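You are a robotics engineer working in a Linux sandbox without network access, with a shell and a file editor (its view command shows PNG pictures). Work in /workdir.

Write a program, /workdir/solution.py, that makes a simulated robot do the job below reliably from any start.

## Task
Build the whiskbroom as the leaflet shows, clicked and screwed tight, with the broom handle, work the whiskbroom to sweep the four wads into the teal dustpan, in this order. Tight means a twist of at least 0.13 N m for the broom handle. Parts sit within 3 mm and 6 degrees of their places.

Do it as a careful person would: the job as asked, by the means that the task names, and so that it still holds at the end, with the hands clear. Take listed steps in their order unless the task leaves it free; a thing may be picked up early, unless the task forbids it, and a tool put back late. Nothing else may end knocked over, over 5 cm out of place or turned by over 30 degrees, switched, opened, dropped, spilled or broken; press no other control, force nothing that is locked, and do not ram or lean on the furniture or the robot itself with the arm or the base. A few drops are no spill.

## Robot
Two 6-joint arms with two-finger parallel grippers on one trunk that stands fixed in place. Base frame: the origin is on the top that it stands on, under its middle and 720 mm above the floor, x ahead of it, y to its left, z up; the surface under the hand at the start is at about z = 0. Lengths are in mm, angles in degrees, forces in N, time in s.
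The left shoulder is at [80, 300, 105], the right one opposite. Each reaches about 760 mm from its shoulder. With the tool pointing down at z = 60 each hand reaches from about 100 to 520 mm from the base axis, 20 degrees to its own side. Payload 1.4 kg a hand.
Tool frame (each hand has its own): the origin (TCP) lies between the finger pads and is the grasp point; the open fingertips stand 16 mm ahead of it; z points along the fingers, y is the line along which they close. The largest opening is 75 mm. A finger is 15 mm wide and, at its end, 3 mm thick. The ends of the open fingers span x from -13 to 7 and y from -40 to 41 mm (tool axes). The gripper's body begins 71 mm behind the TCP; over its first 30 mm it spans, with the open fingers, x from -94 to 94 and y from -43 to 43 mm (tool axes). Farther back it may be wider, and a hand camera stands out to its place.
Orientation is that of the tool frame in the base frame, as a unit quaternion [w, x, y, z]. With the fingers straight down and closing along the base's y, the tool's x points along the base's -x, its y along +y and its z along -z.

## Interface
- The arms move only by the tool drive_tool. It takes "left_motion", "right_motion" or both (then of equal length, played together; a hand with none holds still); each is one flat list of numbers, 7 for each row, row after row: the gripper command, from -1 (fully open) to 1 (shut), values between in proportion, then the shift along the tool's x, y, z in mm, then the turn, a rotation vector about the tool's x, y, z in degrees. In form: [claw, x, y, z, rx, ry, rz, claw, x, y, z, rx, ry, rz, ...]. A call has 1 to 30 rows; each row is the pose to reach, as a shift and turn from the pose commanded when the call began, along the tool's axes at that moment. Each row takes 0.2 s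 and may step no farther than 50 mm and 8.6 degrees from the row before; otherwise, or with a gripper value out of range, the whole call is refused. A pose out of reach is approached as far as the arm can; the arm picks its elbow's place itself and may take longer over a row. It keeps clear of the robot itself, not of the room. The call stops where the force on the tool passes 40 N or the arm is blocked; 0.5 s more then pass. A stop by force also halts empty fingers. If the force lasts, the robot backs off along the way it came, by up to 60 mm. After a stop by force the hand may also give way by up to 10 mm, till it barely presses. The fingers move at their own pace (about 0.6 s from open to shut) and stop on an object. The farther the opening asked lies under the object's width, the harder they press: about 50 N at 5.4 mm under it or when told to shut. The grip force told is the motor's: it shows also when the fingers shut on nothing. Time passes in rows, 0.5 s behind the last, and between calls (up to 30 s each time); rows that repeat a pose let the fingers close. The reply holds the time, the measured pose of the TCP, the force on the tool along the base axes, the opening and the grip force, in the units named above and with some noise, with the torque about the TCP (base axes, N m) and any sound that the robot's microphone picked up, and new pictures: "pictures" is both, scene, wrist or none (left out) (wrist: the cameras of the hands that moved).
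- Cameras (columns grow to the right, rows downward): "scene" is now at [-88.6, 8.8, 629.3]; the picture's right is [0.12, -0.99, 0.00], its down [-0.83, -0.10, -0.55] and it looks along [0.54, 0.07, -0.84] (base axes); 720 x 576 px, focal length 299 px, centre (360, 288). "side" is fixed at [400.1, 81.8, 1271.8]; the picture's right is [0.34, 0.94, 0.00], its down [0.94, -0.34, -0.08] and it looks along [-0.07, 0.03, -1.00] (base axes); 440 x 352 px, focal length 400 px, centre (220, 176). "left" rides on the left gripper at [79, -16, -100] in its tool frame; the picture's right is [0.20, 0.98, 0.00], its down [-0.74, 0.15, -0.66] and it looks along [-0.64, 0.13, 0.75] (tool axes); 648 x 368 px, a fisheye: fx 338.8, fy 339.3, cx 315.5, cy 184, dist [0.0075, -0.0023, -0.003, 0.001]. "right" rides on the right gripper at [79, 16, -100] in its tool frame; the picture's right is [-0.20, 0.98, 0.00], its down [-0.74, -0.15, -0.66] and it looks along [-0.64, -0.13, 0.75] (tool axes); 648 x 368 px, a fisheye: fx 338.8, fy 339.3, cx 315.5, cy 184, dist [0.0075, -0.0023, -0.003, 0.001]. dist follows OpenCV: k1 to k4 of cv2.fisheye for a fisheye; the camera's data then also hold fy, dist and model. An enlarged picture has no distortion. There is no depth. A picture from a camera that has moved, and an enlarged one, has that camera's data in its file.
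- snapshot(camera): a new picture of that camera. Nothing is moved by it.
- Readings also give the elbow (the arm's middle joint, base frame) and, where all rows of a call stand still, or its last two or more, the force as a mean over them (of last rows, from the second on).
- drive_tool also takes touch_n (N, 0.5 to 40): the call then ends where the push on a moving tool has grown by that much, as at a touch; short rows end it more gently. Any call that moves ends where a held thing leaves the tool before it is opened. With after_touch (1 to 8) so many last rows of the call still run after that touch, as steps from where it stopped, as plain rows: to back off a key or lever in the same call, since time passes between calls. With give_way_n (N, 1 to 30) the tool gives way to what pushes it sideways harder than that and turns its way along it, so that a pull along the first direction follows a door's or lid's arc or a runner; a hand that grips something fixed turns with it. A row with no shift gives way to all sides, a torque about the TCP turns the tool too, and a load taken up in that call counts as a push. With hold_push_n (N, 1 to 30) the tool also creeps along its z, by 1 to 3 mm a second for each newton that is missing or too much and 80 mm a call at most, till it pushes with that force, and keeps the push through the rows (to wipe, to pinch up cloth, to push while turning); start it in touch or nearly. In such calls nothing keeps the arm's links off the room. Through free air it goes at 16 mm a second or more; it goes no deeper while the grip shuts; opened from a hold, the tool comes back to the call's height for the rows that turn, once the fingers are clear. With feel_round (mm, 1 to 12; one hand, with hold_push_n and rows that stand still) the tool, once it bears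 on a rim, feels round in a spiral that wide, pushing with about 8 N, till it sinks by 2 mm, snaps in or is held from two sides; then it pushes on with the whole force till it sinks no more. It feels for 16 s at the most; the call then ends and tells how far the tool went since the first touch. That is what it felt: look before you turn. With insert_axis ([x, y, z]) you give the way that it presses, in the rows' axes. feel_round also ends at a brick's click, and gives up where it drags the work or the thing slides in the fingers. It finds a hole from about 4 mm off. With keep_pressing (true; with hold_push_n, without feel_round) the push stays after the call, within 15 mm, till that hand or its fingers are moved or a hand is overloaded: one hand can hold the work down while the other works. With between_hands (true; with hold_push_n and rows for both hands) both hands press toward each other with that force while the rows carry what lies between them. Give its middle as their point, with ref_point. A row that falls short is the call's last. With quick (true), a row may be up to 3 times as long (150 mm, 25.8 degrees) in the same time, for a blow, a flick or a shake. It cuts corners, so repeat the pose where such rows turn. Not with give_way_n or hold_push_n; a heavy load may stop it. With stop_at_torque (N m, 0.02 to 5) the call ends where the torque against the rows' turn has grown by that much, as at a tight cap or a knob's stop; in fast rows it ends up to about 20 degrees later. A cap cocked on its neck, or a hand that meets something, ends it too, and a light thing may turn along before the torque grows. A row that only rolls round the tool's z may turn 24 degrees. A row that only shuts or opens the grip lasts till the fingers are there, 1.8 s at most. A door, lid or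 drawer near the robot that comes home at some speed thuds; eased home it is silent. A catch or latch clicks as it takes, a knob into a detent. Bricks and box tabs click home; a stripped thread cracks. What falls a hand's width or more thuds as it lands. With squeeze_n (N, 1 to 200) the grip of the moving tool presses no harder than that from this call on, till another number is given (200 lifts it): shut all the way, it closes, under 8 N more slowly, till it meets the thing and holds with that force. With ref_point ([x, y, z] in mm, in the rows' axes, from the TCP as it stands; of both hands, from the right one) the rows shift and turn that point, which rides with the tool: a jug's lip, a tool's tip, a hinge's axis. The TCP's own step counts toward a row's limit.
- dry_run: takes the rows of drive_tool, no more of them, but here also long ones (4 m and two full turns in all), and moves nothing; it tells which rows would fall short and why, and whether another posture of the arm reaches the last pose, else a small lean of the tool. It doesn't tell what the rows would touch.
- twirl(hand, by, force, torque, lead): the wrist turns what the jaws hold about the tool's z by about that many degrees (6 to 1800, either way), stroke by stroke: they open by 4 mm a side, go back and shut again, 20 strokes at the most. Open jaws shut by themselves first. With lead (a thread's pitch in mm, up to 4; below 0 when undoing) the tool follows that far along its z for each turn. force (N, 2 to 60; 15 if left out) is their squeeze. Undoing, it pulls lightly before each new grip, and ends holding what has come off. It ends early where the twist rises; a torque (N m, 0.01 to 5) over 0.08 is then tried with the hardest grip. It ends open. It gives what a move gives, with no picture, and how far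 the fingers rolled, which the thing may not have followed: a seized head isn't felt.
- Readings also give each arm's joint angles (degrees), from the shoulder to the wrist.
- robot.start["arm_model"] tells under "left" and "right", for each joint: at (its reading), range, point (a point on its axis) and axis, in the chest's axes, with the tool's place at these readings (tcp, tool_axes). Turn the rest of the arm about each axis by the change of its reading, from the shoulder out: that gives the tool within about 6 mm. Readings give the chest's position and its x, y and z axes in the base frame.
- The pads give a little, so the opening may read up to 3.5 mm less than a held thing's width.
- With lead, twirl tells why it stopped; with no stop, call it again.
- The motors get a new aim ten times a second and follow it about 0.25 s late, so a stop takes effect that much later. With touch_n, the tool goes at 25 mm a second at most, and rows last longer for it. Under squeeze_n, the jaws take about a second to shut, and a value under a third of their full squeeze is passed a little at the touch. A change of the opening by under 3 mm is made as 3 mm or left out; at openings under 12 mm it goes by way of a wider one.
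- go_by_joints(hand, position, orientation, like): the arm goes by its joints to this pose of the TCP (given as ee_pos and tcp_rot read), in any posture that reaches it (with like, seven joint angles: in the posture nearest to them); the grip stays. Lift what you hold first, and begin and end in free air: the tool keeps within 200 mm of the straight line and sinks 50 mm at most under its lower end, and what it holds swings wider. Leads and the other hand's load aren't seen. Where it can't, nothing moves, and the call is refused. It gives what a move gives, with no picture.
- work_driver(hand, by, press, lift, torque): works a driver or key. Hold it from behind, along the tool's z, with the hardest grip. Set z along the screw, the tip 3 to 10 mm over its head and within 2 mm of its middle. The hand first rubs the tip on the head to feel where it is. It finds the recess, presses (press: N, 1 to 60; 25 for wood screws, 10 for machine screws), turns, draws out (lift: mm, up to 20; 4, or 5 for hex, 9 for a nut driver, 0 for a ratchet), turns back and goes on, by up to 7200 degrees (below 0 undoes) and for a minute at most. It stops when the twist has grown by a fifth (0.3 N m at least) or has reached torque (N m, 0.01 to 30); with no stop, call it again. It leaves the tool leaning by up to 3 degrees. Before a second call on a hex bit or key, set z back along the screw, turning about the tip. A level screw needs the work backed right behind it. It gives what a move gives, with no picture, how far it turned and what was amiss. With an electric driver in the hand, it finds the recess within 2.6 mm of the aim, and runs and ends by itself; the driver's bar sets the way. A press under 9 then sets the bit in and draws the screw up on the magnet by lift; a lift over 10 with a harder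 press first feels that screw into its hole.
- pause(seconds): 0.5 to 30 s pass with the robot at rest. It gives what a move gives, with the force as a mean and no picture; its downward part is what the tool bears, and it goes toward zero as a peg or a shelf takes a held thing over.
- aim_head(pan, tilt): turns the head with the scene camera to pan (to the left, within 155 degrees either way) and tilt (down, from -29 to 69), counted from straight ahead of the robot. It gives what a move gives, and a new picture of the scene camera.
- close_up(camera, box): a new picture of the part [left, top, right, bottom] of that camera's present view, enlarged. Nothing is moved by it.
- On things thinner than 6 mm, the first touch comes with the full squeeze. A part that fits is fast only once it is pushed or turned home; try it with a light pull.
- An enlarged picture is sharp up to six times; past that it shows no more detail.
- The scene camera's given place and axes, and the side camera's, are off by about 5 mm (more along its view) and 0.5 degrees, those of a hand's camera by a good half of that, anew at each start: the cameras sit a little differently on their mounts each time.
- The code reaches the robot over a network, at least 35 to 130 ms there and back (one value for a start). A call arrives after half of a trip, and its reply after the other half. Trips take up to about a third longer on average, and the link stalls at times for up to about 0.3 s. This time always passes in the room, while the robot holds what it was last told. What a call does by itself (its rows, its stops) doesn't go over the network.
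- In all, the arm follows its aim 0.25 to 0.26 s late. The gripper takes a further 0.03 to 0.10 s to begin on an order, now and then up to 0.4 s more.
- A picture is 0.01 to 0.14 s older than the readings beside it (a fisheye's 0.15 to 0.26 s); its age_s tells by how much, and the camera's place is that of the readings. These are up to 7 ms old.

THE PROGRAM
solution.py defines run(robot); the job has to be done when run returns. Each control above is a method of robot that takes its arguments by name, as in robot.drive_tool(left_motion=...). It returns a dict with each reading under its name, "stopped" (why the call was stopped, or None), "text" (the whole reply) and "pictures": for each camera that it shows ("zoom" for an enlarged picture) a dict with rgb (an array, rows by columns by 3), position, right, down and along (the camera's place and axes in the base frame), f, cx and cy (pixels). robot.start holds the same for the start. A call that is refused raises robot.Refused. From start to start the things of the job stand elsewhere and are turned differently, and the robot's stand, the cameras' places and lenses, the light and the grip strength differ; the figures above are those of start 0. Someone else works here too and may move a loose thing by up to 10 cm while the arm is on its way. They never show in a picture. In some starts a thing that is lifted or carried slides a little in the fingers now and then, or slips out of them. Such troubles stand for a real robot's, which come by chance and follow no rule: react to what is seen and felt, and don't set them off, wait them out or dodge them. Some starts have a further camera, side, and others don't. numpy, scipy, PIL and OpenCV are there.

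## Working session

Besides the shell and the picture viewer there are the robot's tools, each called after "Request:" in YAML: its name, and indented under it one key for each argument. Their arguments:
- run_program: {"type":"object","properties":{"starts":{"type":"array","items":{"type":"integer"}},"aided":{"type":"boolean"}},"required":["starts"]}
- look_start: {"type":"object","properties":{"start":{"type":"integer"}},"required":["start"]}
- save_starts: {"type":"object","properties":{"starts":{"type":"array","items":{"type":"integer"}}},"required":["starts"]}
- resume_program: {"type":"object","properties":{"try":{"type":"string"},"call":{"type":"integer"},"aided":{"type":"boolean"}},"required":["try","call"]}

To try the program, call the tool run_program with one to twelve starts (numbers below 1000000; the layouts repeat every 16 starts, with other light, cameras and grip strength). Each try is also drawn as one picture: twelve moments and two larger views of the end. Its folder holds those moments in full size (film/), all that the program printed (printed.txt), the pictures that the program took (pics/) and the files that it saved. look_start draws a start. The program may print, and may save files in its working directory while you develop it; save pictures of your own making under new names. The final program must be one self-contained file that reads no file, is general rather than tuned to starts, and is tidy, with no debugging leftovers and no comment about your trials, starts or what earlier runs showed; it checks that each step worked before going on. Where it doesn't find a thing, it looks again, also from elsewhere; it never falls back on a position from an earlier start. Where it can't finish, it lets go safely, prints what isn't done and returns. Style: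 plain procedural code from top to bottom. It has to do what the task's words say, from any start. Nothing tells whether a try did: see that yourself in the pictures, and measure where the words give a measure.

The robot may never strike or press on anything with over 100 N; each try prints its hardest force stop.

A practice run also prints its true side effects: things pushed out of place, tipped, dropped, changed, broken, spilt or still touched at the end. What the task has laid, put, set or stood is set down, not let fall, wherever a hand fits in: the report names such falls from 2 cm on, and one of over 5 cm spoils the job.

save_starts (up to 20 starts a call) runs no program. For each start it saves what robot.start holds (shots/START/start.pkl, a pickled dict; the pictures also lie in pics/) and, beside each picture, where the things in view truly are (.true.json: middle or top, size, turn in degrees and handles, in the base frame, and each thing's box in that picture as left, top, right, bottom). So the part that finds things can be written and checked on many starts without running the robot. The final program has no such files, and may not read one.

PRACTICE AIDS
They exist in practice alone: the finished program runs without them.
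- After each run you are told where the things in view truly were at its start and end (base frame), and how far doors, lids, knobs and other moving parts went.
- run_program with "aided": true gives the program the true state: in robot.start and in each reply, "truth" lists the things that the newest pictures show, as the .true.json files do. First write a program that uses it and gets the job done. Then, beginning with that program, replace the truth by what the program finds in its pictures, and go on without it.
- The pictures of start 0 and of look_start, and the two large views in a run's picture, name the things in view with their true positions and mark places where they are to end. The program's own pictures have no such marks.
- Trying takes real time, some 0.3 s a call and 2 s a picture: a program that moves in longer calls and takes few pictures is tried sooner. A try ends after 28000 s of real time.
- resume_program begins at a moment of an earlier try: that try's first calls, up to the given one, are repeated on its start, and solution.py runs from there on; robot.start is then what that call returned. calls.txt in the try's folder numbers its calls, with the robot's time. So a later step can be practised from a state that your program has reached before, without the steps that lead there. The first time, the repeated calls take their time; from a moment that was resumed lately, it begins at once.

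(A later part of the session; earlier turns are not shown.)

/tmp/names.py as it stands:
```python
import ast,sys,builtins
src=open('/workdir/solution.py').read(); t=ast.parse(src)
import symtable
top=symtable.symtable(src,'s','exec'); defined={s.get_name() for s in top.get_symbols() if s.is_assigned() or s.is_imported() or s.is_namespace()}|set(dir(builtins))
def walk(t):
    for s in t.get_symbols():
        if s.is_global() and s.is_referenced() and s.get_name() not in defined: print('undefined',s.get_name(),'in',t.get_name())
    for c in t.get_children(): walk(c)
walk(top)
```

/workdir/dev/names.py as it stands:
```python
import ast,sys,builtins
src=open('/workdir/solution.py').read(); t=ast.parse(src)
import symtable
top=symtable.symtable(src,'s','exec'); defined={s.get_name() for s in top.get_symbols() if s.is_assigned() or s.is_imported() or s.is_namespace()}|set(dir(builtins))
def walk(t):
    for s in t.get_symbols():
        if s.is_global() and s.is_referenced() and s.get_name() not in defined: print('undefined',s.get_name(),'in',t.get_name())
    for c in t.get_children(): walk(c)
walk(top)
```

```bash
cd /workdir && ./mk e10 && python dev/names.py; wc -l src/*.py solution.py; ls runs | tail -12
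```

```text
   126 src/10_math.py
   207 src/20_arm.py
   175 src/30_shapes.py
   267 src/40_see.py
   298 src/45_parts.py
   339 src/50_move.py
   178 src/55_grip.py
   103 src/60_start.py
   493 src/70_fetch.py
   243 src/80_sweep.py
   101 src/90_run.py
  2643 solution.py
  5173 total
036_start131
036_start137
036_start139
036_start141
037_start160
037_start161
037_start162
037_start165
037_start166
037_start167
037_start169
037_start173
```

Request:
run_program:
  starts: [178,180,182,184,186,188,190,191]
  aided: true

```text
start 178: the program ran to its end; ended at 1326 s after 690 calls; force stops 0; side effects: craft pan is still touched; picture: runs/038_start178/film.png
truly, at the start (base frame, mm): bristle bar middle [365.0, 40.0, 95.0], turned -90.0 degrees; broom collar middle [418.0, -165.0, 6.0], turned -141.0 degrees; grip sleeve middle [197.0, -178.0, 33.0], turned -138.0 degrees; bristle tuft middle [325.0, 315.0, 58.0], turned -90.0 degrees; bristle tuft middle [325.0, 255.0, 58.0], turned -90.0 degrees; bristle tuft middle [325.0, 195.0, 58.0], turned -90.0 degrees; bristle tuft middle [215.0, 315.0, 58.0], turned -90.0 degrees; bristle tuft middle [215.0, 255.0, 58.0], turned -90.0 degrees; bristle tuft middle [215.0, 195.0, 58.0], turned -90.0 degrees; broom shoulder middle [350.0, -173.0, 47.0], turned -90.0 degrees; broom handle middle [270.0, -150.0, 67.0], turned -90.0 degrees; hanging cap middle [335.0, -289.0, 13.0], turned -55.0 degrees; teal dustpan middle [466.0, 480.0, 32.0], turned 176.0 degrees; small yellow t-shirt middle [556.0, 229.0, 32.0], its own corners (two of the hem, then the upper outer ends) [[477.0, 225.0, 1.0], [549.0, 233.0, 1.0], [605.0, 131.0, 1.0], [501.0, 306.0, 1.0]], the middle of its top edge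 [640.0, 206.0, 5.0], 21% lying open; whiskbroom leaflet middle [553.0, -160.0, 133.0], turned -90.0 degrees; orange tissue wad middle [273.0, 424.0, 13.0], turned 143.0 degrees
truly, at the end (base frame, mm): bristle bar middle [184.0, -26.0, 24.0], turned -31.0 degrees; broom collar middle [218.0, 31.0, 23.0], turned -30.0 degrees; grip sleeve middle [263.0, 108.0, 22.0], turned 145.0 degrees; bristle tuft middle [114.0, -19.0, 25.0], turned -31.0 degrees; bristle tuft middle [136.0, -32.0, 25.0], turned -31.0 degrees; bristle tuft middle [157.0, -45.0, 25.0], turned -31.0 degrees; bristle tuft middle [223.0, -84.0, 25.0], turned -31.0 degrees; bristle tuft middle [201.0, -71.0, 25.0], turned -31.0 degrees; bristle tuft middle [179.0, -58.0, 25.0], turned -31.0 degrees; broom shoulder middle [206.0, 12.0, 24.0], turned -31.0 degrees; broom handle middle [250.0, 86.0, 22.0], turned 149.0 degrees; hanging cap middle [282.0, 141.0, 21.0], turned -31.0 degrees; teal dustpan middle [515.0, 649.0, 77.0], turned -165.0 degrees; purple tissue wad middle [471.0, 657.0, 64.0], turned -41.0 degrees; red tissue wad middle [470.0, 623.0, 63.0], turned 65.0 degrees; orange tissue wad middle [493.0, 578.0, 63.0], turned 167.0 degrees

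start 180: the program ran to its end; ended at 1403 s after 716 calls; force stops 0; side effects: none; picture: runs/038_start180/film.png
truly, at the start (base frame, mm): bristle bar middle [448.0, 29.0, 95.0], turned -83.0 degrees; broom collar middle [506.0, -135.0, 12.0], turned -100.0 degrees; grip sleeve middle [300.0, -188.0, 33.0], turned 61.0 degrees; bristle tuft middle [374.0, 297.0, 58.0], turned -83.0 degrees; bristle tuft middle [382.0, 238.0, 58.0], turned -83.0 degrees; bristle tuft middle [389.0, 178.0, 58.0], turned -83.0 degrees; bristle tuft middle [265.0, 283.0, 58.0], turned -83.0 degrees; bristle tuft middle [272.0, 224.0, 58.0], turned -83.0 degrees; bristle tuft middle [280.0, 164.0, 58.0], turned -83.0 degrees; broom shoulder middle [460.0, -184.0, 47.0], turned -83.0 degrees; broom handle middle [378.0, -171.0, 67.0], turned -83.0 degrees; hanging cap middle [394.0, -270.0, 22.0], turned -22.0 degrees; teal dustpan middle [580.0, 451.0, 32.0], turned -176.0 degrees; orange tissue wad middle [389.0, 466.0, 13.0], turned 171.0 degrees; red tissue wad middle [294.0, 438.0, 13.0], turned -17.0 degrees; green tissue wad middle [287.0, 506.0, 13.0], turned 2.0 degrees
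truly, at the end (base frame, mm): bristle bar middle [274.0, -57.0, 24.0], turned -23.0 degrees; broom collar middle [301.0, 4.0, 23.0], turned -23.0 degrees; grip sleeve middle [334.0, 87.0, 22.0], turned 158.0 degrees; bristle tuft middle [204.0, -61.0, 24.0], turned -23.0 degrees; bristle tuft middle [227.0, -70.0, 24.0], turned -23.0 degrees; bristle tuft middle [251.0, -80.0, 24.0], turned -23.0 degrees; bristle tuft middle [321.0, -110.0, 25.0], turned -23.0 degrees; bristle tuft middle [298.0, -100.0, 25.0], turned -23.0 degrees; bristle tuft middle [274.0, -90.0, 24.0], turned -23.0 degrees; broom shoulder middle [291.0, -16.0, 24.0], turned -23.0 degrees; broom handle middle [324.0, 62.0, 23.0], turned 157.0 degrees; hanging cap middle [349.0, 121.0, 23.0], turned 157.0 degrees; teal dustpan middle [580.0, 451.0, 32.0], turned -176.0 degrees; purple tissue wad middle [509.0, 448.0, 19.0], turned 52.0 degrees; green tissue wad middle [534.0, 507.0, 17.0], turned 22.0 degrees; orange tissue wad middle [535.0, 471.0, 17.0], turned -177.0 degrees

start 182: the program ran to its end; ended at 1381 s after 704 calls; force stops 0; side effects: none; picture: runs/038_start182/film.png
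truly, at the start (base frame, mm): bristle bar middle [402.0, 38.0, 95.0], turned -89.0 degrees; broom collar middle [236.0, -156.0, 15.0], turned -89.0 degrees; grip sleeve middle [340.0, -225.0, 33.0], turned -168.0 degrees; bristle tuft middle [357.0, 312.0, 58.0], turned -89.0 degrees; bristle tuft middle [358.0, 252.0, 58.0], turned -89.0 degrees; bristle tuft middle [359.0, 192.0, 58.0], turned -89.0 degrees; bristle tuft middle [247.0, 310.0, 58.0], turned -89.0 degrees; bristle tuft middle [248.0, 250.0, 58.0], turned -89.0 degrees; bristle tuft middle [249.0, 190.0, 58.0], turned -89.0 degrees; broom shoulder middle [235.0, -283.0, 15.0], turned -169.0 degrees; broom handle middle [311.0, -154.0, 67.0], turned -89.0 degrees; hanging cap middle [406.0, -138.0, 22.0], turned -139.0 degrees; teal dustpan middle [531.0, 523.0, 32.0], turned -165.0 degrees; orange tissue wad middle [338.0, 445.0, 13.0], turned 174.0 degrees; red tissue wad middle [247.0, 420.0, 13.0], turned 9.0 degrees; whiskbroom leaflet middle [601.0, -188.0, 133.0], turned -91.0 degrees
truly, at the end (base frame, mm): bristle bar middle [225.0, -33.0, 25.0], turned -29.0 degrees; broom collar middle [258.0, 24.0, 24.0], turned -29.0 degrees; grip sleeve middle [302.0, 102.0, 22.0], turned 143.0 degrees; bristle tuft middle [154.0, -28.0, 25.0], turned -29.0 degrees; bristle tuft middle [177.0, -41.0, 25.0], turned -29.0 degrees; bristle tuft middle [199.0, -53.0, 25.0], turned -29.0 degrees; bristle tuft middle [265.0, -91.0, 25.0], turned -29.0 degrees; bristle tuft middle [243.0, -78.0, 25.0], turned -29.0 degrees; bristle tuft middle [221.0, -66.0, 25.0], turned -29.0 degrees; broom shoulder middle [246.0, 5.0, 24.0], turned 151.0 degrees; broom handle middle [288.0, 80.0, 22.0], turned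 150.0 degrees; hanging cap middle [320.0, 135.0, 21.0], turned -29.0 degrees; teal dustpan middle [531.0, 523.0, 32.0], turned -165.0 degrees; purple tissue wad middle [481.0, 545.0, 17.0], turned -92.0 degrees; orange tissue wad middle [494.0, 499.0, 17.0], turned -137.0 degrees; green tissue wad middle [469.0, 582.0, 17.0], turned 25.0 degrees

start 184: the program ran to its end; ended at 1374 s after 713 calls; force stops 0; side effects: none; picture: runs/038_start184/film.png
truly, at the start (base frame, mm): bristle bar middle [465.0, 40.0, 95.0], turned -90.0 degrees; broom collar middle [399.0, -291.0, 6.0], turned 135.0 degrees; grip sleeve middle [278.0, -144.0, 33.0], turned 5.0 degrees; bristle tuft middle [423.0, 318.0, 58.0], turned -90.0 degrees; bristle tuft middle [425.0, 255.0, 58.0], turned -90.0 degrees; bristle tuft middle [425.0, 195.0, 58.0], turned -90.0 degrees; bristle tuft middle [315.0, 315.0, 58.0], turned -90.0 degrees; bristle tuft middle [314.0, 256.0, 58.0], turned -90.0 degrees; bristle tuft middle [315.0, 195.0, 58.0], turned -90.0 degrees; broom shoulder middle [478.0, -187.0, 23.0], turned -93.0 degrees; broom handle middle [370.0, -150.0, 67.0], turned -90.0 degrees; hanging cap middle [342.0, -199.0, 22.0], turned 12.0 degrees; teal dustpan middle [571.0, 513.0, 32.0], turned 163.0 degrees; orange tissue wad middle [374.0, 447.0, 13.0], turned 157.0 degrees; red tissue wad middle [306.0, 460.0, 13.0], turned -6.0 degrees; purple tissue wad middle [376.0, 509.0, 14.0], turned 10.0 degrees
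truly, at the end (base frame, mm): bristle bar middle [286.0, -22.0, 24.0], turned -30.0 degrees; broom collar middle [320.0, 35.0, 24.0], turned 149.0 degrees; grip sleeve middle [364.0, 113.0, 22.0], turned -39.0 degrees; bristle tuft middle [216.0, -17.0, 25.0], turned -30.0 degrees; bristle tuft middle [238.0, -29.0, 25.0], turned -30.0 degrees; bristle tuft middle [260.0, -42.0, 25.0], turned -30.0 degrees; bristle tuft middle [327.0, -80.0, 25.0], turned -30.0 degrees; bristle tuft middle [305.0, -67.0, 25.0], turned -30.0 degrees; bristle tuft middle [282.0, -55.0, 25.0], turned -30.0 degrees; broom shoulder middle [308.0, 16.0, 24.0], turned 150.0 degrees; broom handle middle [351.0, 90.0, 22.0], turned 150.0 degrees; hanging cap middle [383.0, 146.0, 21.0], turned 150.0 degrees; teal dustpan middle [571.0, 513.0, 32.0], turned 163.0 degrees; green tissue wad middle [514.0, 482.0, 17.0], turned -12.0 degrees; purple tissue wad middle [531.0, 532.0, 17.0], turned -130.0 degrees; orange tissue wad middle [538.0, 501.0, 17.0], turned 113.0 degrees

start 186: the program ran to its end; ended at 1385 s after 710 calls; force stops 0; side effects: none; picture: runs/038_start186/film.png
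truly, at the start (base frame, mm): bristle bar middle [408.0, 56.0, 95.0], turned -89.0 degrees; broom collar middle [390.0, -324.0, 6.0], turned -37.0 degrees; grip sleeve middle [465.0, -206.0, 12.0], turned 91.0 degrees; bristle tuft middle [365.0, 331.0, 58.0], turned -89.0 degrees; bristle tuft middle [366.0, 271.0, 58.0], turned -89.0 degrees; bristle tuft middle [366.0, 211.0, 58.0], turned -89.0 degrees; bristle tuft middle [255.0, 330.0, 58.0], turned -89.0 degrees; bristle tuft middle [256.0, 270.0, 58.0], turned -89.0 degrees; bristle tuft middle [256.0, 210.0, 58.0], turned -89.0 degrees; broom shoulder middle [251.0, -133.0, 23.0], turned -96.0 degrees; broom handle middle [315.0, -135.0, 67.0], turned -89.0 degrees; hanging cap middle [338.0, -350.0, 13.0], turned -75.0 degrees; teal dustpan middle [518.0, 510.0, 32.0], turned 166.0 degrees; orange tissue wad middle [327.0, 423.0, 13.0], turned 163.0 degrees; small yellow t-shirt middle [606.0, 229.0, 32.0], its own corners (two of the hem, then the upper outer ends) [[527.0, 225.0, 1.0], [599.0, 233.0, 1.0], [655.0, 131.0, 1.0], [551.0, 306.0, 1.0]], the middle of its top edge [690.0, 206.0, 5.0], 21% lying open; red tissue wad middle [235.0, 442.0, 13.0], turned -29.0 degrees
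truly, at the end (base frame, mm): bristle bar middle [229.0, -13.0, 25.0], turned -30.0 degrees; broom collar middle [262.0, 45.0, 24.0], turned 154.0 degrees; grip sleeve middle [306.0, 123.0, 22.0], turned 150.0 degrees; bristle tuft middle [159.0, -7.0, 25.0], turned -30.0 degrees; bristle tuft middle [181.0, -20.0, 25.0], turned -30.0 degrees; bristle tuft middle [203.0, -33.0, 25.0], turned -30.0 degrees; bristle tuft middle [269.0, -71.0, 25.0], turned -30.0 degrees; bristle tuft middle [247.0, -58.0, 25.0], turned -30.0 degrees; bristle tuft middle [225.0, -45.0, 25.0], turned -30.0 degrees; broom shoulder middle [251.0, 26.0, 24.0], turned 150.0 degrees; broom handle middle [293.0, 100.0, 22.0], turned 150.0 degrees; hanging cap middle [325.0, 156.0, 21.0], turned -30.0 degrees; teal dustpan middle [518.0, 510.0, 32.0], turned 166.0 degrees; red tissue wad middle [472.0, 473.0, 17.0], turned -115.0 degrees; orange tissue wad middle [475.0, 508.0, 17.0], turned 79.0 degrees; green tissue wad middle [487.0, 551.0, 17.0], turned -7.0 degrees

start 188: the program ran to its end; ended at 1487 s after 780 calls; force stops 1, the hardest at 48 N; side effects: none; picture: runs/038_start188/film.png
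truly, at the start (base frame, mm): bristle bar middle [366.0, 36.0, 95.0], turned -94.0 degrees; broom collar middle [278.0, -211.0, 15.0], turned -79.0 degrees; grip sleeve middle [452.0, -194.0, 24.0], turned 135.0 degrees; bristle tuft middle [347.0, 313.0, 58.0], turned -94.0 degrees; bristle tuft middle [343.0, 253.0, 58.0], turned -94.0 degrees; bristle tuft middle [338.0, 193.0, 58.0], turned -94.0 degrees; bristle tuft middle [237.0, 321.0, 58.0], turned -94.0 degrees; bristle tuft middle [233.0, 262.0, 58.0], turned -94.0 degrees; bristle tuft middle [228.0, 202.0, 58.0], turned -94.0 degrees; broom shoulder middle [335.0, -175.0, 47.0], turned -94.0 degrees; broom handle middle [257.0, -146.0, 67.0], turned -94.0 degrees; hanging cap middle [372.0, -344.0, 13.0], turned -140.0 degrees; teal dustpan middle [532.0, 526.0, 32.0], turned -176.0 degrees; orange tissue wad middle [298.0, 448.0, 13.0], turned 145.0 degrees; small yellow t-shirt middle [606.0, 229.0, 32.0], its own corners (two of the hem, then the upper outer ends) [[527.0, 225.0, 1.0], [599.0, 233.0, 1.0], [655.0, 131.0, 1.0], [551.0, 306.0, 1.0]], the middle of its top edge [690.0, 206.0, 5.0], 21% lying open; whiskbroom leaflet middle [602.0, -139.0, 133.0], turned -90.0 degrees
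truly, at the end (base frame, mm): bristle bar middle [189.0, -19.0, 24.0], turned -34.0 degrees; broom collar middle [225.0, 36.0, 23.0], turned -35.0 degrees; grip sleeve middle [277.0, 110.0, 22.0], turned 144.0 degrees; bristle tuft middle [119.0, -8.0, 25.0], turned -34.0 degrees; bristle tuft middle [140.0, -22.0, 25.0], turned -34.0 degrees; bristle tuft middle [161.0, -37.0, 25.0], turned -34.0 degrees; bristle tuft middle [224.0, -80.0, 25.0], turned -34.0 degrees; bristle tuft middle [203.0, -65.0, 25.0], turned -34.0 degrees; bristle tuft middle [182.0, -51.0, 25.0], turned -34.0 degrees; broom shoulder middle [214.0, 18.0, 24.0], turned -34.0 degrees; broom handle middle [262.0, 88.0, 23.0], turned 146.0 degrees; hanging cap middle [298.0, 141.0, 22.0], turned -34.0 degrees; teal dustpan middle [532.0, 526.0, 32.0], turned -176.0 degrees; red tissue wad middle [494.0, 488.0, 17.0], turned -76.0 degrees; purple tissue wad middle [495.0, 521.0, 18.0], turned -53.0 degrees; green tissue wad middle [487.0, 554.0, 17.0], turned 17.0 degrees

start 190: the program ran to its end; ended at 1349 s after 705 calls; force stops 0; side effects: none; picture: runs/038_start190/film.png
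truly, at the start (base frame, mm): bristle bar middle [444.0, 14.0, 95.0], turned -86.0 degrees; broom collar middle [513.0, -233.0, 6.0], turned 49.0 degrees; grip sleeve middle [355.0, -369.0, 24.0], turned -28.0 degrees; bristle tuft middle [387.0, 286.0, 58.0], turned -86.0 degrees; bristle tuft middle [391.0, 226.0, 58.0], turned -86.0 degrees; bristle tuft middle [395.0, 166.0, 58.0], turned -86.0 degrees; bristle tuft middle [277.0, 279.0, 58.0], turned -86.0 degrees; bristle tuft middle [281.0, 219.0, 58.0], turned -86.0 degrees; bristle tuft middle [285.0, 159.0, 58.0], turned -86.0 degrees; broom shoulder middle [442.0, -200.0, 47.0], turned -86.0 degrees; broom handle middle [361.0, -182.0, 67.0], turned -86.0 degrees; hanging cap middle [288.0, -353.0, 13.0], turned -38.0 degrees; teal dustpan middle [565.0, 443.0, 32.0], turned -178.0 degrees; orange tissue wad middle [371.0, 393.0, 13.0], turned 139.0 degrees; red tissue wad middle [277.0, 373.0, 13.0], turned -25.0 degrees; purple tissue wad middle [370.0, 457.0, 14.0], turned -9.0 degrees
truly, at the end (base frame, mm): bristle bar middle [265.0, -63.0, 24.0], turned -26.0 degrees; broom collar middle [295.0, -4.0, 23.0], turned 154.0 degrees; grip sleeve middle [334.0, 77.0, 22.0], turned 159.0 degrees; bristle tuft middle [194.0, -62.0, 25.0], turned -26.0 degrees; bristle tuft middle [217.0, -73.0, 25.0], turned -26.0 degrees; bristle tuft middle [240.0, -84.0, 25.0], turned -26.0 degrees; bristle tuft middle [308.0, -118.0, 25.0], turned -26.0 degrees; bristle tuft middle [285.0, -107.0, 25.0], turned -26.0 degrees; bristle tuft middle [262.0, -96.0, 25.0], turned -26.0 degrees; broom shoulder middle [284.0, -23.0, 24.0], turned -26.0 degrees; broom handle middle [322.0, 53.0, 22.0], turned 153.0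 degrees; hanging cap middle [351.0, 110.0, 21.0], turned 154.0 degrees; teal dustpan middle [565.0, 443.0, 32.0], turned -178.0 degrees; green tissue wad middle [515.0, 500.0, 17.0], turned 12.0 degrees; purple tissue wad middle [520.0, 458.0, 18.0], turned -68.0 degrees; orange tissue wad middle [524.0, 411.0, 17.0], turned 159.0 degrees

start 191: the program ran to its end; ended at 1640 s after 872 calls; force stops 0; side effects: none; picture: runs/038_start191/film.png
truly, at the start (base frame, mm): bristle bar middle [415.0, 40.0, 95.0], turned -90.0 degrees; broom collar middle [417.0, -149.0, 15.0], turned 137.0 degrees; grip sleeve middle [312.0, -323.0, 24.0], turned -90.0 degrees; bristle tuft middle [375.0, 315.0, 58.0], turned -90.0 degrees; bristle tuft middle [375.0, 255.0, 58.0], turned -90.0 degrees; bristle tuft middle [375.0, 195.0, 58.0], turned -90.0 degrees; bristle tuft middle [265.0, 315.0, 58.0], turned -90.0 degrees; bristle tuft middle [265.0, 255.0, 58.0], turned -90.0 degrees; bristle tuft middle [265.0, 195.0, 58.0], turned -90.0 degrees; broom shoulder middle [391.0, -268.0, 22.0], turned 101.0 degrees; broom handle middle [320.0, -150.0, 67.0], turned -90.0 degrees; hanging cap middle [253.0, -328.0, 13.0], turned -123.0 degrees; teal dustpan middle [524.0, 476.0, 32.0], turned 173.0 degrees; orange tissue wad middle [326.0, 447.0, 13.0], turned 141.0 degrees; small yellow t-shirt middle [606.0, 229.0, 32.0], its own corners (two of the hem, then the upper outer ends) [[527.0, 225.0, 1.0], [599.0, 233.0, 1.0], [655.0, 131.0, 1.0], [551.0, 306.0, 1.0]], the middle of its top edge [690.0, 206.0, 5.0], 21% lying open; whiskbroom leaflet middle [573.0, -124.0, 133.0], turned -90.0 degrees
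truly, at the end (base frame, mm): bristle bar middle [233.0, -27.0, 24.0], turned -31.0 degrees; broom collar middle [267.0, 30.0, 23.0], turned 148.0 degrees; grip sleeve middle [313.0, 107.0, 22.0], turned -31.0 degrees; bristle tuft middle [163.0, -20.0, 25.0], turned -31.0 degrees; bristle tuft middle [185.0, -33.0, 25.0], turned -31.0 degrees; bristle tuft middle [207.0, -47.0, 25.0], turned -31.0 degrees; bristle tuft middle [273.0, -86.0, 25.0], turned -31.0 degrees; bristle tuft middle [251.0, -73.0, 25.0], turned -31.0 degrees; bristle tuft middle [229.0, -60.0, 25.0], turned -31.0 degrees; broom shoulder middle [256.0, 11.0, 24.0], turned 149.0 degrees; broom handle middle [299.0, 84.0, 22.0], turned 149.0 degrees; hanging cap middle [332.0, 139.0, 21.0], turned 149.0 degrees; teal dustpan middle [532.0, 477.0, 32.0], turned 176.0 degrees; red tissue wad middle [472.0, 464.0, 17.0], turned 42.0 degrees; orange tissue wad middle [474.0, 427.0, 17.0], turned 84.0 degrees; green tissue wad middle [482.0, 508.0, 17.0], turned 10.0 degrees
```

```bash
cd /workdir; for r in runs/038*; do echo == $r; grep "PRINT\|GAVE\|ALL DONE\|STOP\|Trace\|Error" $r/log.txt | cut -c1-220; done
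```

```text
== runs/038_start178
[668 t=1300 cpu=140] PRINT the left arm found no clear way
[671 t=1304 cpu=140] PRINT no place was found to put the dustpan down
[673 t=1306 cpu=140] PRINT no place was found to put the dustpan down
[675 t=1308 cpu=140] PRINT no place was found to put the dustpan down
[677 t=1310 cpu=140] PRINT no place was found to put the dustpan down
[679 t=1313 cpu=140] PRINT no place was found to put the dustpan down
[681 t=1315 cpu=140] PRINT no place was found to put the dustpan down
[683 t=1317 cpu=141] PRINT no place was found to put the dustpan down
[685 t=1320 cpu=141] PRINT no place was found to put the dustpan down
[687 t=1322 cpu=141] PRINT no place was found to put the dustpan down
[687 t=1322 cpu=141] GAVE UP giving up after ten attempts
[688 t=1323 cpu=141] PRINT no place was found to put the dustpan down
[689 t=1324 cpu=141] PRINT no place was found to put the dustpan down
== runs/038_start180
[130 t=252 cpu=43] PRINT the left arm did not get through: left hand out of reach, approached as far as the arm can
[136 t=262 cpu=44] PRINT the left arm did not get through: left hand out of reach, approached as far as the arm can
[143 t=273 cpu=45] PRINT the left arm did not get through: left hand out of reach, approached as far as the arm can
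[150 t=284 cpu=46] PRINT the left arm did not get through: left hand out of reach, approached as far as the arm can
[157 t=295 cpu=46] PRINT the left arm did not get through: left hand out of reach, approached as far as the arm can
[188 t=350 cpu=51] PRINT the tuft 3 is not where it was seen
[713 t=1397 cpu=163] ALL DONE
== runs/038_start182
[540 t=1042 cpu=102] PRINT the right arm does not reach that far
[544 t=1050 cpu=102] PRINT the right arm does not reach that far
[701 t=1372 cpu=138] ALL DONE
== runs/038_start184
[526 t=985 cpu=100] PRINT the sleeve is not where it was seen
[710 t=1362 cpu=161] ALL DONE
== runs/038_start186
[146 t=277 cpu=62] PRINT the tuft 3 is not where it was seen
[707 t=1377 cpu=169] ALL DONE
== runs/038_start188
[623 t=1171 cpu=130] PRINT the cap is not where it was seen
[634 t=1189 cpu=133] PRINT the cap is not where it was seen
[665 t=1258 cpu=153] STOP stopped in row 4 (right hand): the force on the tool passed its limit at 48 N (the readings are from after the [array([  0., -30., 162.,  -1.,  86.,  -3.])]
[665 t=1258 cpu=153] PRINT the right arm did not get through: stopped in row 4 (right hand): the force on the tool passed its limit at 48 N (the readings are from after the stop); the commanded pose is now the measured o
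[777 t=1480 cpu=179] ALL DONE
== runs/038_start190
[702 t=1340 cpu=155] ALL DONE
== runs/038_start191
[316 t=555 cpu=72] PRINT the tuft 6 did not go on
[469 t=807 cpu=106] PRINT the shoulder did not go on
[869 t=1632 cpu=186] ALL DONE
```

View /workdir/runs/038_start178/film.png

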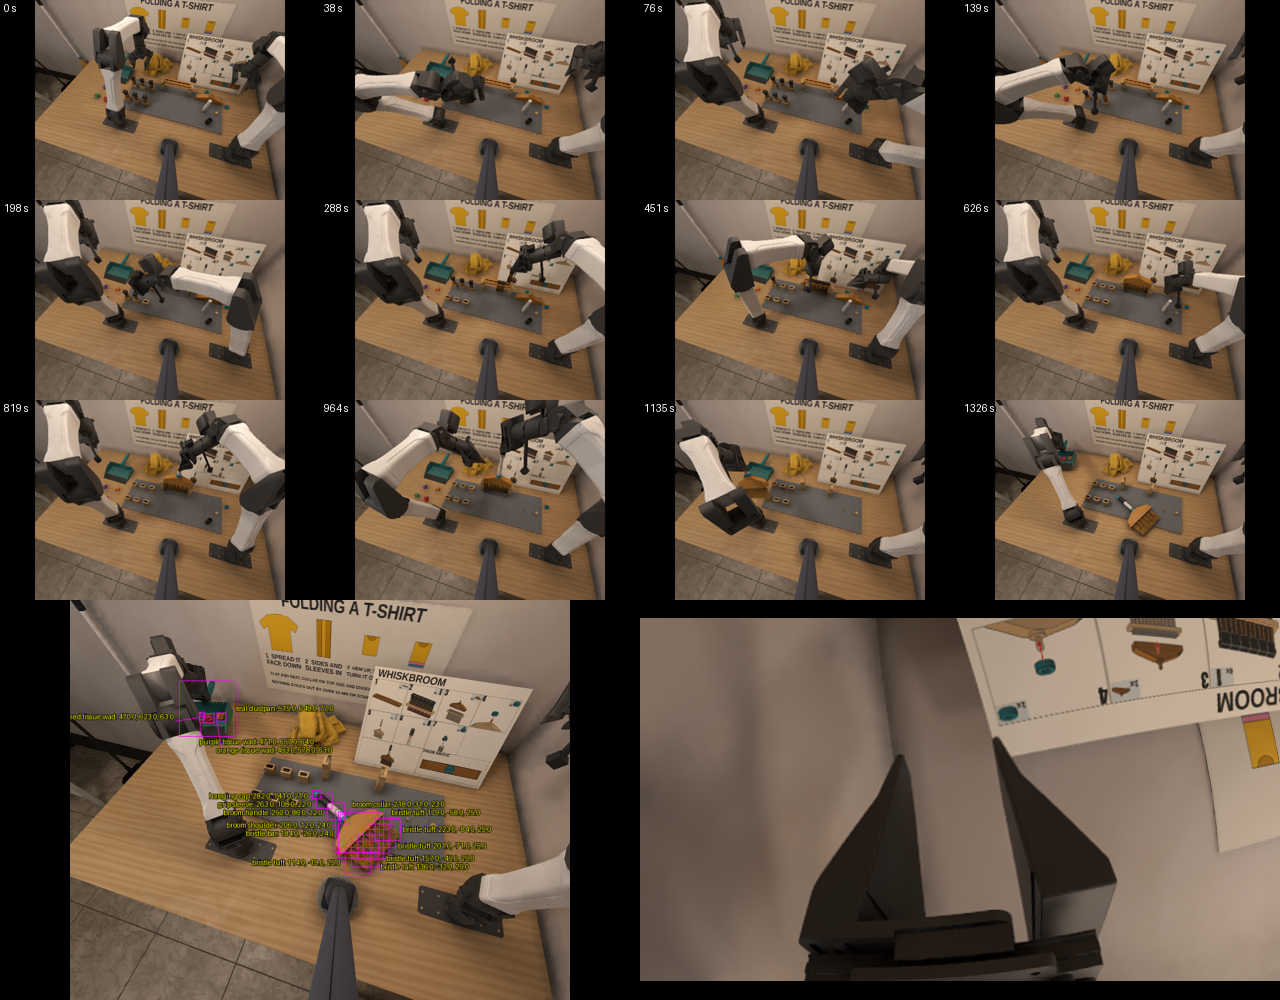

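```bash
cd /workdir && cat src/80_sweep.py src/90_run.py
```

```text
# ---------------------------------------------------------------- sweeping
# Strokes are planned from above in the dustpan's frame, with places as complex numbers.

SWEEPING_PLACE = np.array([10, 480, 12.0])
SWEEPING_SIGHTS = {"left": ((0.35, 0, -1), (0.7, -0.5, -1), (0.5, 0.6, -1), (0.1, -0.3, -1), (0, 0.4, -1), (0.9, 0, -1)),
                   "right": ((0.2, 0.8, -1), (0.7, 0.9, -1), (-0.2, 0.8, -1), (0.3, 0.5, -1))}
WAD_RADIUS = 16
TOUCHING = 6 + WAD_RADIUS
DEEPEST = 56
TIP_HEIGHT = 4


def find_wad(name, views):
    """Note where the pictures show a wad; tells whether they do."""
    colour = PARTS[name]["colours"][0]
    world["things"].pop(name, None)
    grid = np.moveaxis(np.mgrid[-340:340:4, -260:320:4], 0, -1) + SWEEPING_PLACE[:2]
    points = np.c_[grid.reshape(-1, 2), ground_level(grid).ravel() + 15]
    some = np.flatnonzero(sum(likeness(view, colour, points) > 0 for view in views))
    votes = np.zeros(len(points))
    votes[some] = sum(evidence(view, name, colour, points[some]) for view in views) if len(some) else 0
    votes = cv2.GaussianBlur(votes.clip(0).reshape(grid.shape[:2]), (0, 0), 2).ravel()
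    if votes.max() < 0.4:
        return False
    near = (np.linalg.norm(points - points[votes.argmax()], axis=1) < 20) & (votes > 0.7 * votes.max())
    put_part(name, shift(np.average(points[near], axis=0, weights=votes[near]) - (0, 0, 15)))
    return True


def find_dustpan(views):
    if "dustpan" in world["things"]:
        pose = world["things"].pop("dustpan")["pose"]
        pose, share = refit("dustpan", views, pose)
        if share > 0.3 and colour_match("dustpan", views, pose) > 0.7:
            put_part("dustpan", pose)
            return True
    find_parts(["dustpan"], views, SWEEPING_PLACE + (60, 0, 0), 280)
    return "dustpan" in world["things"]


def survey_wads(hand):
    """Look at the sweeping place from one side after another; tells whether the dustpan and all wads were found."""
    sights = [pose_of(name)[:3, 3] + 15 * UP for name in WADS if name in world["things"]]
    if "dustpan" in world["things"]:
        sights += list(carry(pose_of("dustpan"), [(x, y, 15) for x in (20, 70, LIP) for y in (-70, 0, 70)]))
    middle = np.mean(sights + [SWEEPING_PLACE] * 5, 0)
    put_thing("dustpan's space", [block((-220, 330), (320, 720), (0, 80))])
    views, found = [], False
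    for toward in SWEEPING_SIGHTS[hand]:
        try:
            if views or not arms[hand]["watching"]:
                go_to_look(hand, middle, 260, 350, toward, slack=15, but=["dustpan", *WADS], sights=sights)
        except NoView:
            continue
        views.append(study_from_here(hand, middle, 260))
        found = (hand == "right" or len(views) > 1) and all([find_dustpan(views)] + [find_wad(name, views) for name in WADS])
        if found:
            break
    del world["things"]["dustpan's space"]
    arms[hand]["watching"] = found and hand == "right"
    return found


def flat(points):
    return points[..., 0] + 1j * points[..., 1]


def wad_places():
    return flat(carry(inverse(pose_of("dustpan")), [pose_of(name)[:3, 3] for name in WADS]))


def work_left(places):
    """For each wad 0 if it is in the dustpan, else 1 and more the farther it is from the way in."""
    x, y = places.real, np.abs(places.imag)
    outside = (y > PAN_INSIDE - 15) & (x > CREST) | (y > PAN_INSIDE) | (x < 0)
    way = 1 + (y - 35).clip(0) / 80 + (x - 250).clip(0) / 200 + outside * (LIP + 45 - x).clip(0) / 50
    return np.where(~outside & (x < CREST - 12), 0, way)


def random_strokes(places, count, chance):
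    """Strokes that begin behind a wad; most end in the dustpan. Gives the bristles' middles and headings."""
    wad = chance.choice(places[work_left(places) > 0], count)
    home = chance.random(count) < 0.6
    gate = np.minimum(wad.real + 20, LIP + chance.uniform(5, 90, count)) + 1j * chance.normal(0, 14, count)
    first = np.where(home, np.angle(wad - gate + 40) + np.pi + chance.normal(0, 0.3, count), chance.uniform(0, 2 * np.pi, count))
    start = wad - np.exp(1j * first) * (chance.uniform(38, 60, count) + 1j * chance.uniform(-55, 55, count))
    way = chance.uniform(50, 200, count) * np.exp(1j * (first + chance.normal(0, 0.25, count)))
    middle = np.where(home, gate, start + way / 2)
    end = np.where(home, DEEPEST + 6, start + way)
    last = np.where(home, np.pi, first + chance.normal(0, 0.3, count))
    share = np.where(home, chance.uniform(0.5, 1, count), 0.5)
    spread = np.array([np.interp(np.linspace(0, 2, 33), (0, 1, 2), row) for row in np.eye(3)])
    return (np.c_[start, middle, end] @ spread, np.c_[first, first + share * (last - first), last] @ spread)


def push_wads(middles, headings, places):
    """The work that is likely to be left after each stroke; it is infinite if a wad would be landed on or jammed."""
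    wads = np.tile(places, (len(middles), 1))
    doubt, lost = np.full(wads.shape, 5.0), np.zeros(wads.shape, bool)
    turns = np.exp(1j * headings)[..., None]
    was = (wads - middles[:, :1]) / turns[:, 0]
    bad = (np.abs(was.real) < TOUCHING + 10) & (np.abs(was.imag) < BRISTLE_REACH + WAD_RADIUS + 8)
    for i in range(1, middles.shape[1]):
        now = (wads - middles[:, i, None]) / turns[:, i]
        touched = (now.real < TOUCHING) & (was.real > 0) & (np.abs(now.imag) < BRISTLE_REACH + WAD_RADIUS) & ~lost
        doubt += touched * (0.4 * np.abs(now.imag - was.imag) + 0.05 * (TOUCHING - now.real))
        lost |= touched & (np.abs(now.imag) + doubt > BRISTLE_REACH) & (work_left(wads) > 0)
        was = np.where(touched & ~lost, TOUCHING + 0.5j * (now.imag + was.imag), now)
        wads = middles[:, i, None] + was * turns[:, i]
        x, y = wads.real, np.abs(wads.imag)
        within = (x > 0) & (y < PAN_INSIDE - (WAD_RADIUS + doubt / 2) * (x > CREST))
        bad |= touched & ~within & (np.abs(x - LIP / 2 + 10) < LIP / 2 + 15) & (y < PAN_INSIDE + WAD_RADIUS + doubt / 2)
    left = (work_left(wads) + 0.3 * lost + 0.004 * doubt).sum(1)
    return np.where(bad.any(1), np.inf, left), wads


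def broom_poses(middles, headings):
    """The poses of the broom along strokes: upright, with its tips just over the table, the mat or the ramp."""
    pan = pose_of("dustpan")
    places = middles[..., None] + np.exp(1j * headings)[..., None] * (8 + 1j * np.linspace(-1, 1, 5) * (BRISTLE_REACH + 6))
    ramp = np.interp(places.real, (CREST, LIP, LIP + 25), (9.6, 2.5, 0)) * (np.abs(places.imag) < 100) * (places.real > 0)
    ground = ground_level(carry(pan, np.stack([places.real, places.imag, 0 * ramp], -1)))
    poses = np.tile(np.eye(4), middles.shape + (1, 1))
    poses[..., :3, 3] = np.stack([middles.real, middles.imag, np.maximum(ramp, ground).max(-1) + TIP_HEIGHT], -1)
    poses[..., :2, :2] = np.stack([np.stack([np.cos(headings), -np.sin(headings)], -1),
                                   np.stack([np.sin(headings), np.cos(headings)], -1)], -2)
    return pan @ poses


def plan_stroke(grip):
    """The broom's poses along the stroke that does most, for the tool at grip on the broom; None if none helps."""
    places = wad_places()
    chance = np.random.default_rng(world["searches"])
    middles, headings = random_strokes(places, 12000, chance)
    left, ends = push_wads(middles, headings, places)
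    hopeful = np.flatnonzero(left < work_left(places).sum())
    poses = broom_poses(middles[hopeful], headings[hopeful])
    ends = carry(pose_of("dustpan"), np.stack([ends.real, ends.imag, 0 * ends.real + 6], -1))[hopeful]
    room = gaps(all_solids(WADS + ["table", "dustpan"]), ends.reshape(-1, 3)).reshape(-1, len(WADS))
    crowded = ((room < WAD_RADIUS + 5) & (np.abs(flat(ends) - flat(np.array([pose_of(name)[:3, 3] for name in WADS]))) > 1)).any(1)
    reach = np.array([joint_room(rough_joints("left", poses @ twin @ grip)).min(1) for twin in world["grips"]["broom"]["twins"]])
    costs = left[hopeful] + 0.4 / reach.max(0).clip(0.1, 15) + poses[..., 2, 3].mean(1) / 30
    costs[crowded | (reach.max(0) < 3) | (poses[..., 2, 3].max(1) > 15)] = np.inf
    clearance = clearance_test("left", WADS + ["table", "mat"])
    for i in np.argsort(costs)[:150]:
        stroke = poses[i] @ world["grips"]["broom"]["twins"][reach[:, i].argmax()]
        tried = [stroke[-1], *stroke[::2], shift(0, 0, 45) @ stroke[0], shift(0, 0, 45) @ stroke[-1]]
        joints = (joints_for("left", pose @ grip) for pose in tried)
        if costs[i] < np.inf and all(step is not None and clearance(step) > 4.5 for step in joints):
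            return stroke
    return None


def sweep_once(stroke):
    """Come down behind the wads, push them along a stroke and lift the broom off them."""
    travel("left", joints_along("left", [tool_for("left", shift(0, 0, 45) @ stroke[0])])[0])
    rest("left")
    check_hold("left", [take_picture("left", carry(held_pose("left"), (0, 0, 120)), 110)])
    glide("left", tool_for("left", stroke[0]), 7)
    tools = [tool_for("left", pose) for pose in stroke]
    follow("left", [pose for a, b in zip(tools, tools[1:]) for pose in poses_between(a, b, 9)] + tools[-1:] * 2)
    back = 8 * unit(stroke[-4][:3, 3] - stroke[-1][:3, 3]) * (1, 1, 0)
    follow("left", poses_between(tools[-1], shift(back + 8 * UP) @ tools[-1], 6)
           + poses_between(shift(back + 8 * UP) @ tools[-1], shift(0, 0, 45) @ tools[-1], 10))


def stand_back():
    """Hold the broom beside the sweeping place, out of the right camera's sight."""
    clearance = clearance_test("left")
    for x, y in ((-170, 590), (-120, 640), (-60, 660)):
        for yaw in (50, 230, 25, 205, 75, 255):
            joints = joints_for("left", tool_for("left", shift(x, y, 70) @ turn_z(yaw)), 5)
            if joints is not None and clearance(joints) > world["margin"]:
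                return travel("left", joints)
    raise Trouble("no place was found to hold the broom aside")


def move_dustpan():
    """Set the dustpan down beyond the wads that are still out, with its mouth toward them."""
    wads = np.array([pose_of(name)[:3, 3] for name, left in zip(WADS, work_left(wad_places())) if left])
    others = all_solids(["dustpan", "table"] + [name for name, left in zip(WADS, work_left(wad_places())) if not left])
    points = skin(PAN, 15)
    for toward in (0, 15, -15, 30, -30, 45, 60):
        along = carry(turn_z(-toward), wads)
        for gap, aside in ((55, 0), (55, 30), (55, -30), (55, 60), (90, 0), (90, 50), (90, 100)):
            pose = turn_z(toward) @ shift(along[:, 0].max() + gap + LIP, along[:, 1].mean() + aside, 0) @ turn_z(180)
            if gaps(others, carry(pose, points)).min() > 10 and effort("left", "dustpan", station(pose)) < np.inf:
                fetch("left", "dustpan", station(pose))
                return set_down("left", pose)
    raise Trouble("no place was found for the dustpan")


def take_broom():
    """Take the broom by its handle so that the hand can work it all over the sweeping place."""
    middle = shift(*SWEEPING_PLACE[:2], 70)
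    ends = [middle @ shift(x, 0, 0) @ turn_z(yaw) @ inverse(middle) for x, yaw in ((-150, 15), (100, -15), (100, 40))]
    fetch("left", "broom", station(middle, *ends))


def faces_wads():
    """Whether the wads that are still out lie before the dustpan's mouth."""
    places = wad_places()
    return abs(np.angle(places[work_left(places) > 0].mean() - CREST, deg=True)) < 55


def sweep_with_broom():
    """Sweep stroke by stroke while the right camera watches, until no stroke is left that would help."""
    for _ in range(10):
        stroke = plan_stroke(inverse(arms["left"]["held"][1]))
        if stroke is None:
            park("right")
            stroke = plan_stroke(inverse(arms["left"]["held"][1]))
        world["stuck"] = stroke is None
        if stroke is None:
            return
        sweep_once(stroke)
        stand_back()
        if not survey_wads("right") or not work_left(wad_places()).any():
            return


def sweep_wads():
    """Sweep until a look with the empty hand shows all wads in the dustpan."""
    for _ in range(6):
        park("right")
        if "held" in arms["left"]:
            put_aside("left")
        if "broom" not in world["things"]:
            search("broom")
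            park("right")
        set_jaws("left", 75)
        if not survey_wads("left"):
            raise Trouble("the dustpan and the four wads were not all found")
        if not work_left(wad_places()).any():
            return
        if world.pop("stuck", False) or not faces_wads():
            move_dustpan()
        else:
            take_broom()
            sweep_with_broom()
    raise Trouble("not all wads went into the dustpan")


# ---------------------------------------------------------------- the job


def get_clear(hand):
    """After a trouble, note what has slipped from the fingers and take the hand out of tight places."""
    arm = arms[hand]
    rest(hand)
    arm["watching"] = False
    if "held" in arm:
        name, pose = held(hand)
        if opening(hand) < arm["gripped"] - 4:
            note_release(hand, pose)
            del world["things"][name]
            world["put on"] = None
        elif name == world["put on"]:
            release(hand, pose)
        elif length(pose[:2, 3]) < 90:
            clear = sum(JOINTS[name][:2]) + 24 if name in JOINTS else 115
            glide(hand, shift(0, 0, max(0, clear - pose[2, 3])) @ tool_now(hand), 4)
    elif arm["claw"] > 0.9 and opening(hand) > 3:
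        set_jaws(hand, opening(hand) + 20)
        glide(hand, tool_now(hand) @ shift(0, 0, -35), 6)
    if clearance_test(hand)(read_joints(hand)) < 3 and "held" not in arm:
        glide(hand, backed(tool_now(hand)), 6)


def recover():
    """Park the empty hands; a part that gives trouble twice in one grip is put down to be taken anew."""
    for hand in SIDE:
        get_clear(hand)
    for hand in sorted(SIDE, key=lambda hand: "held" in arms[hand]):
        if "held" in arms[hand]:
            arms[hand]["troubles"] += 1
            if arms[hand]["troubles"] % 2 == 0:
                put_aside(hand)
        if "held" not in arms[hand]:
            park(hand)


def persist(step, *arguments):
    """Try a step again after troubles."""
    for attempt in range(10):
        try:
            if attempt:
                recover()
            return step(*arguments)
        except Trouble as trouble:
            print(trouble)
    raise Trouble("giving up after ten attempts")


def withdraw():
    """Put down whatever is still held and park both arms."""
    for hand in SIDE:
        for _ in range(2):
            try:
                get_clear(hand)
                if "held" in arms[hand]:
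                    put_aside(hand)
                park(hand)
                break
            except Trouble as trouble:
                print(trouble)


def finish_broom():
    """From here on the built parts count as one thing that stands in the jig."""
    for name in world["built"]:
        del world["things"][name]
    put_part("broom", BROOM_IN_JIG)
    world["in holder"].add("broom")
    world["built"], world["put on"] = [], None


def get_ready():
    """Calibrate both arms on the kit and find the loose parts."""
    rise()
    persist(find_kit, "left")
    persist(park, "left")
    persist(find_kit, "right")
    persist(find_loose_parts)
    for name in LOOSE:
        if name not in world["things"]:
            persist(search, name)


def run(robot):
    begin(robot)
    undone = ["fitting the " + name for name in ORDER] + ["sweeping"]
    try:
        get_ready()
        for name in ORDER:
            persist(add_part, name)
            undone.pop(0)
        finish_broom()
        persist(sweep_wads)
        undone.pop(0)
    except Trouble as trouble:
        print(trouble)
    withdraw()
    print("Not done: " + ", ".join(undone) if undone else "The broom is built and all four wads are in the dustpan.")
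```

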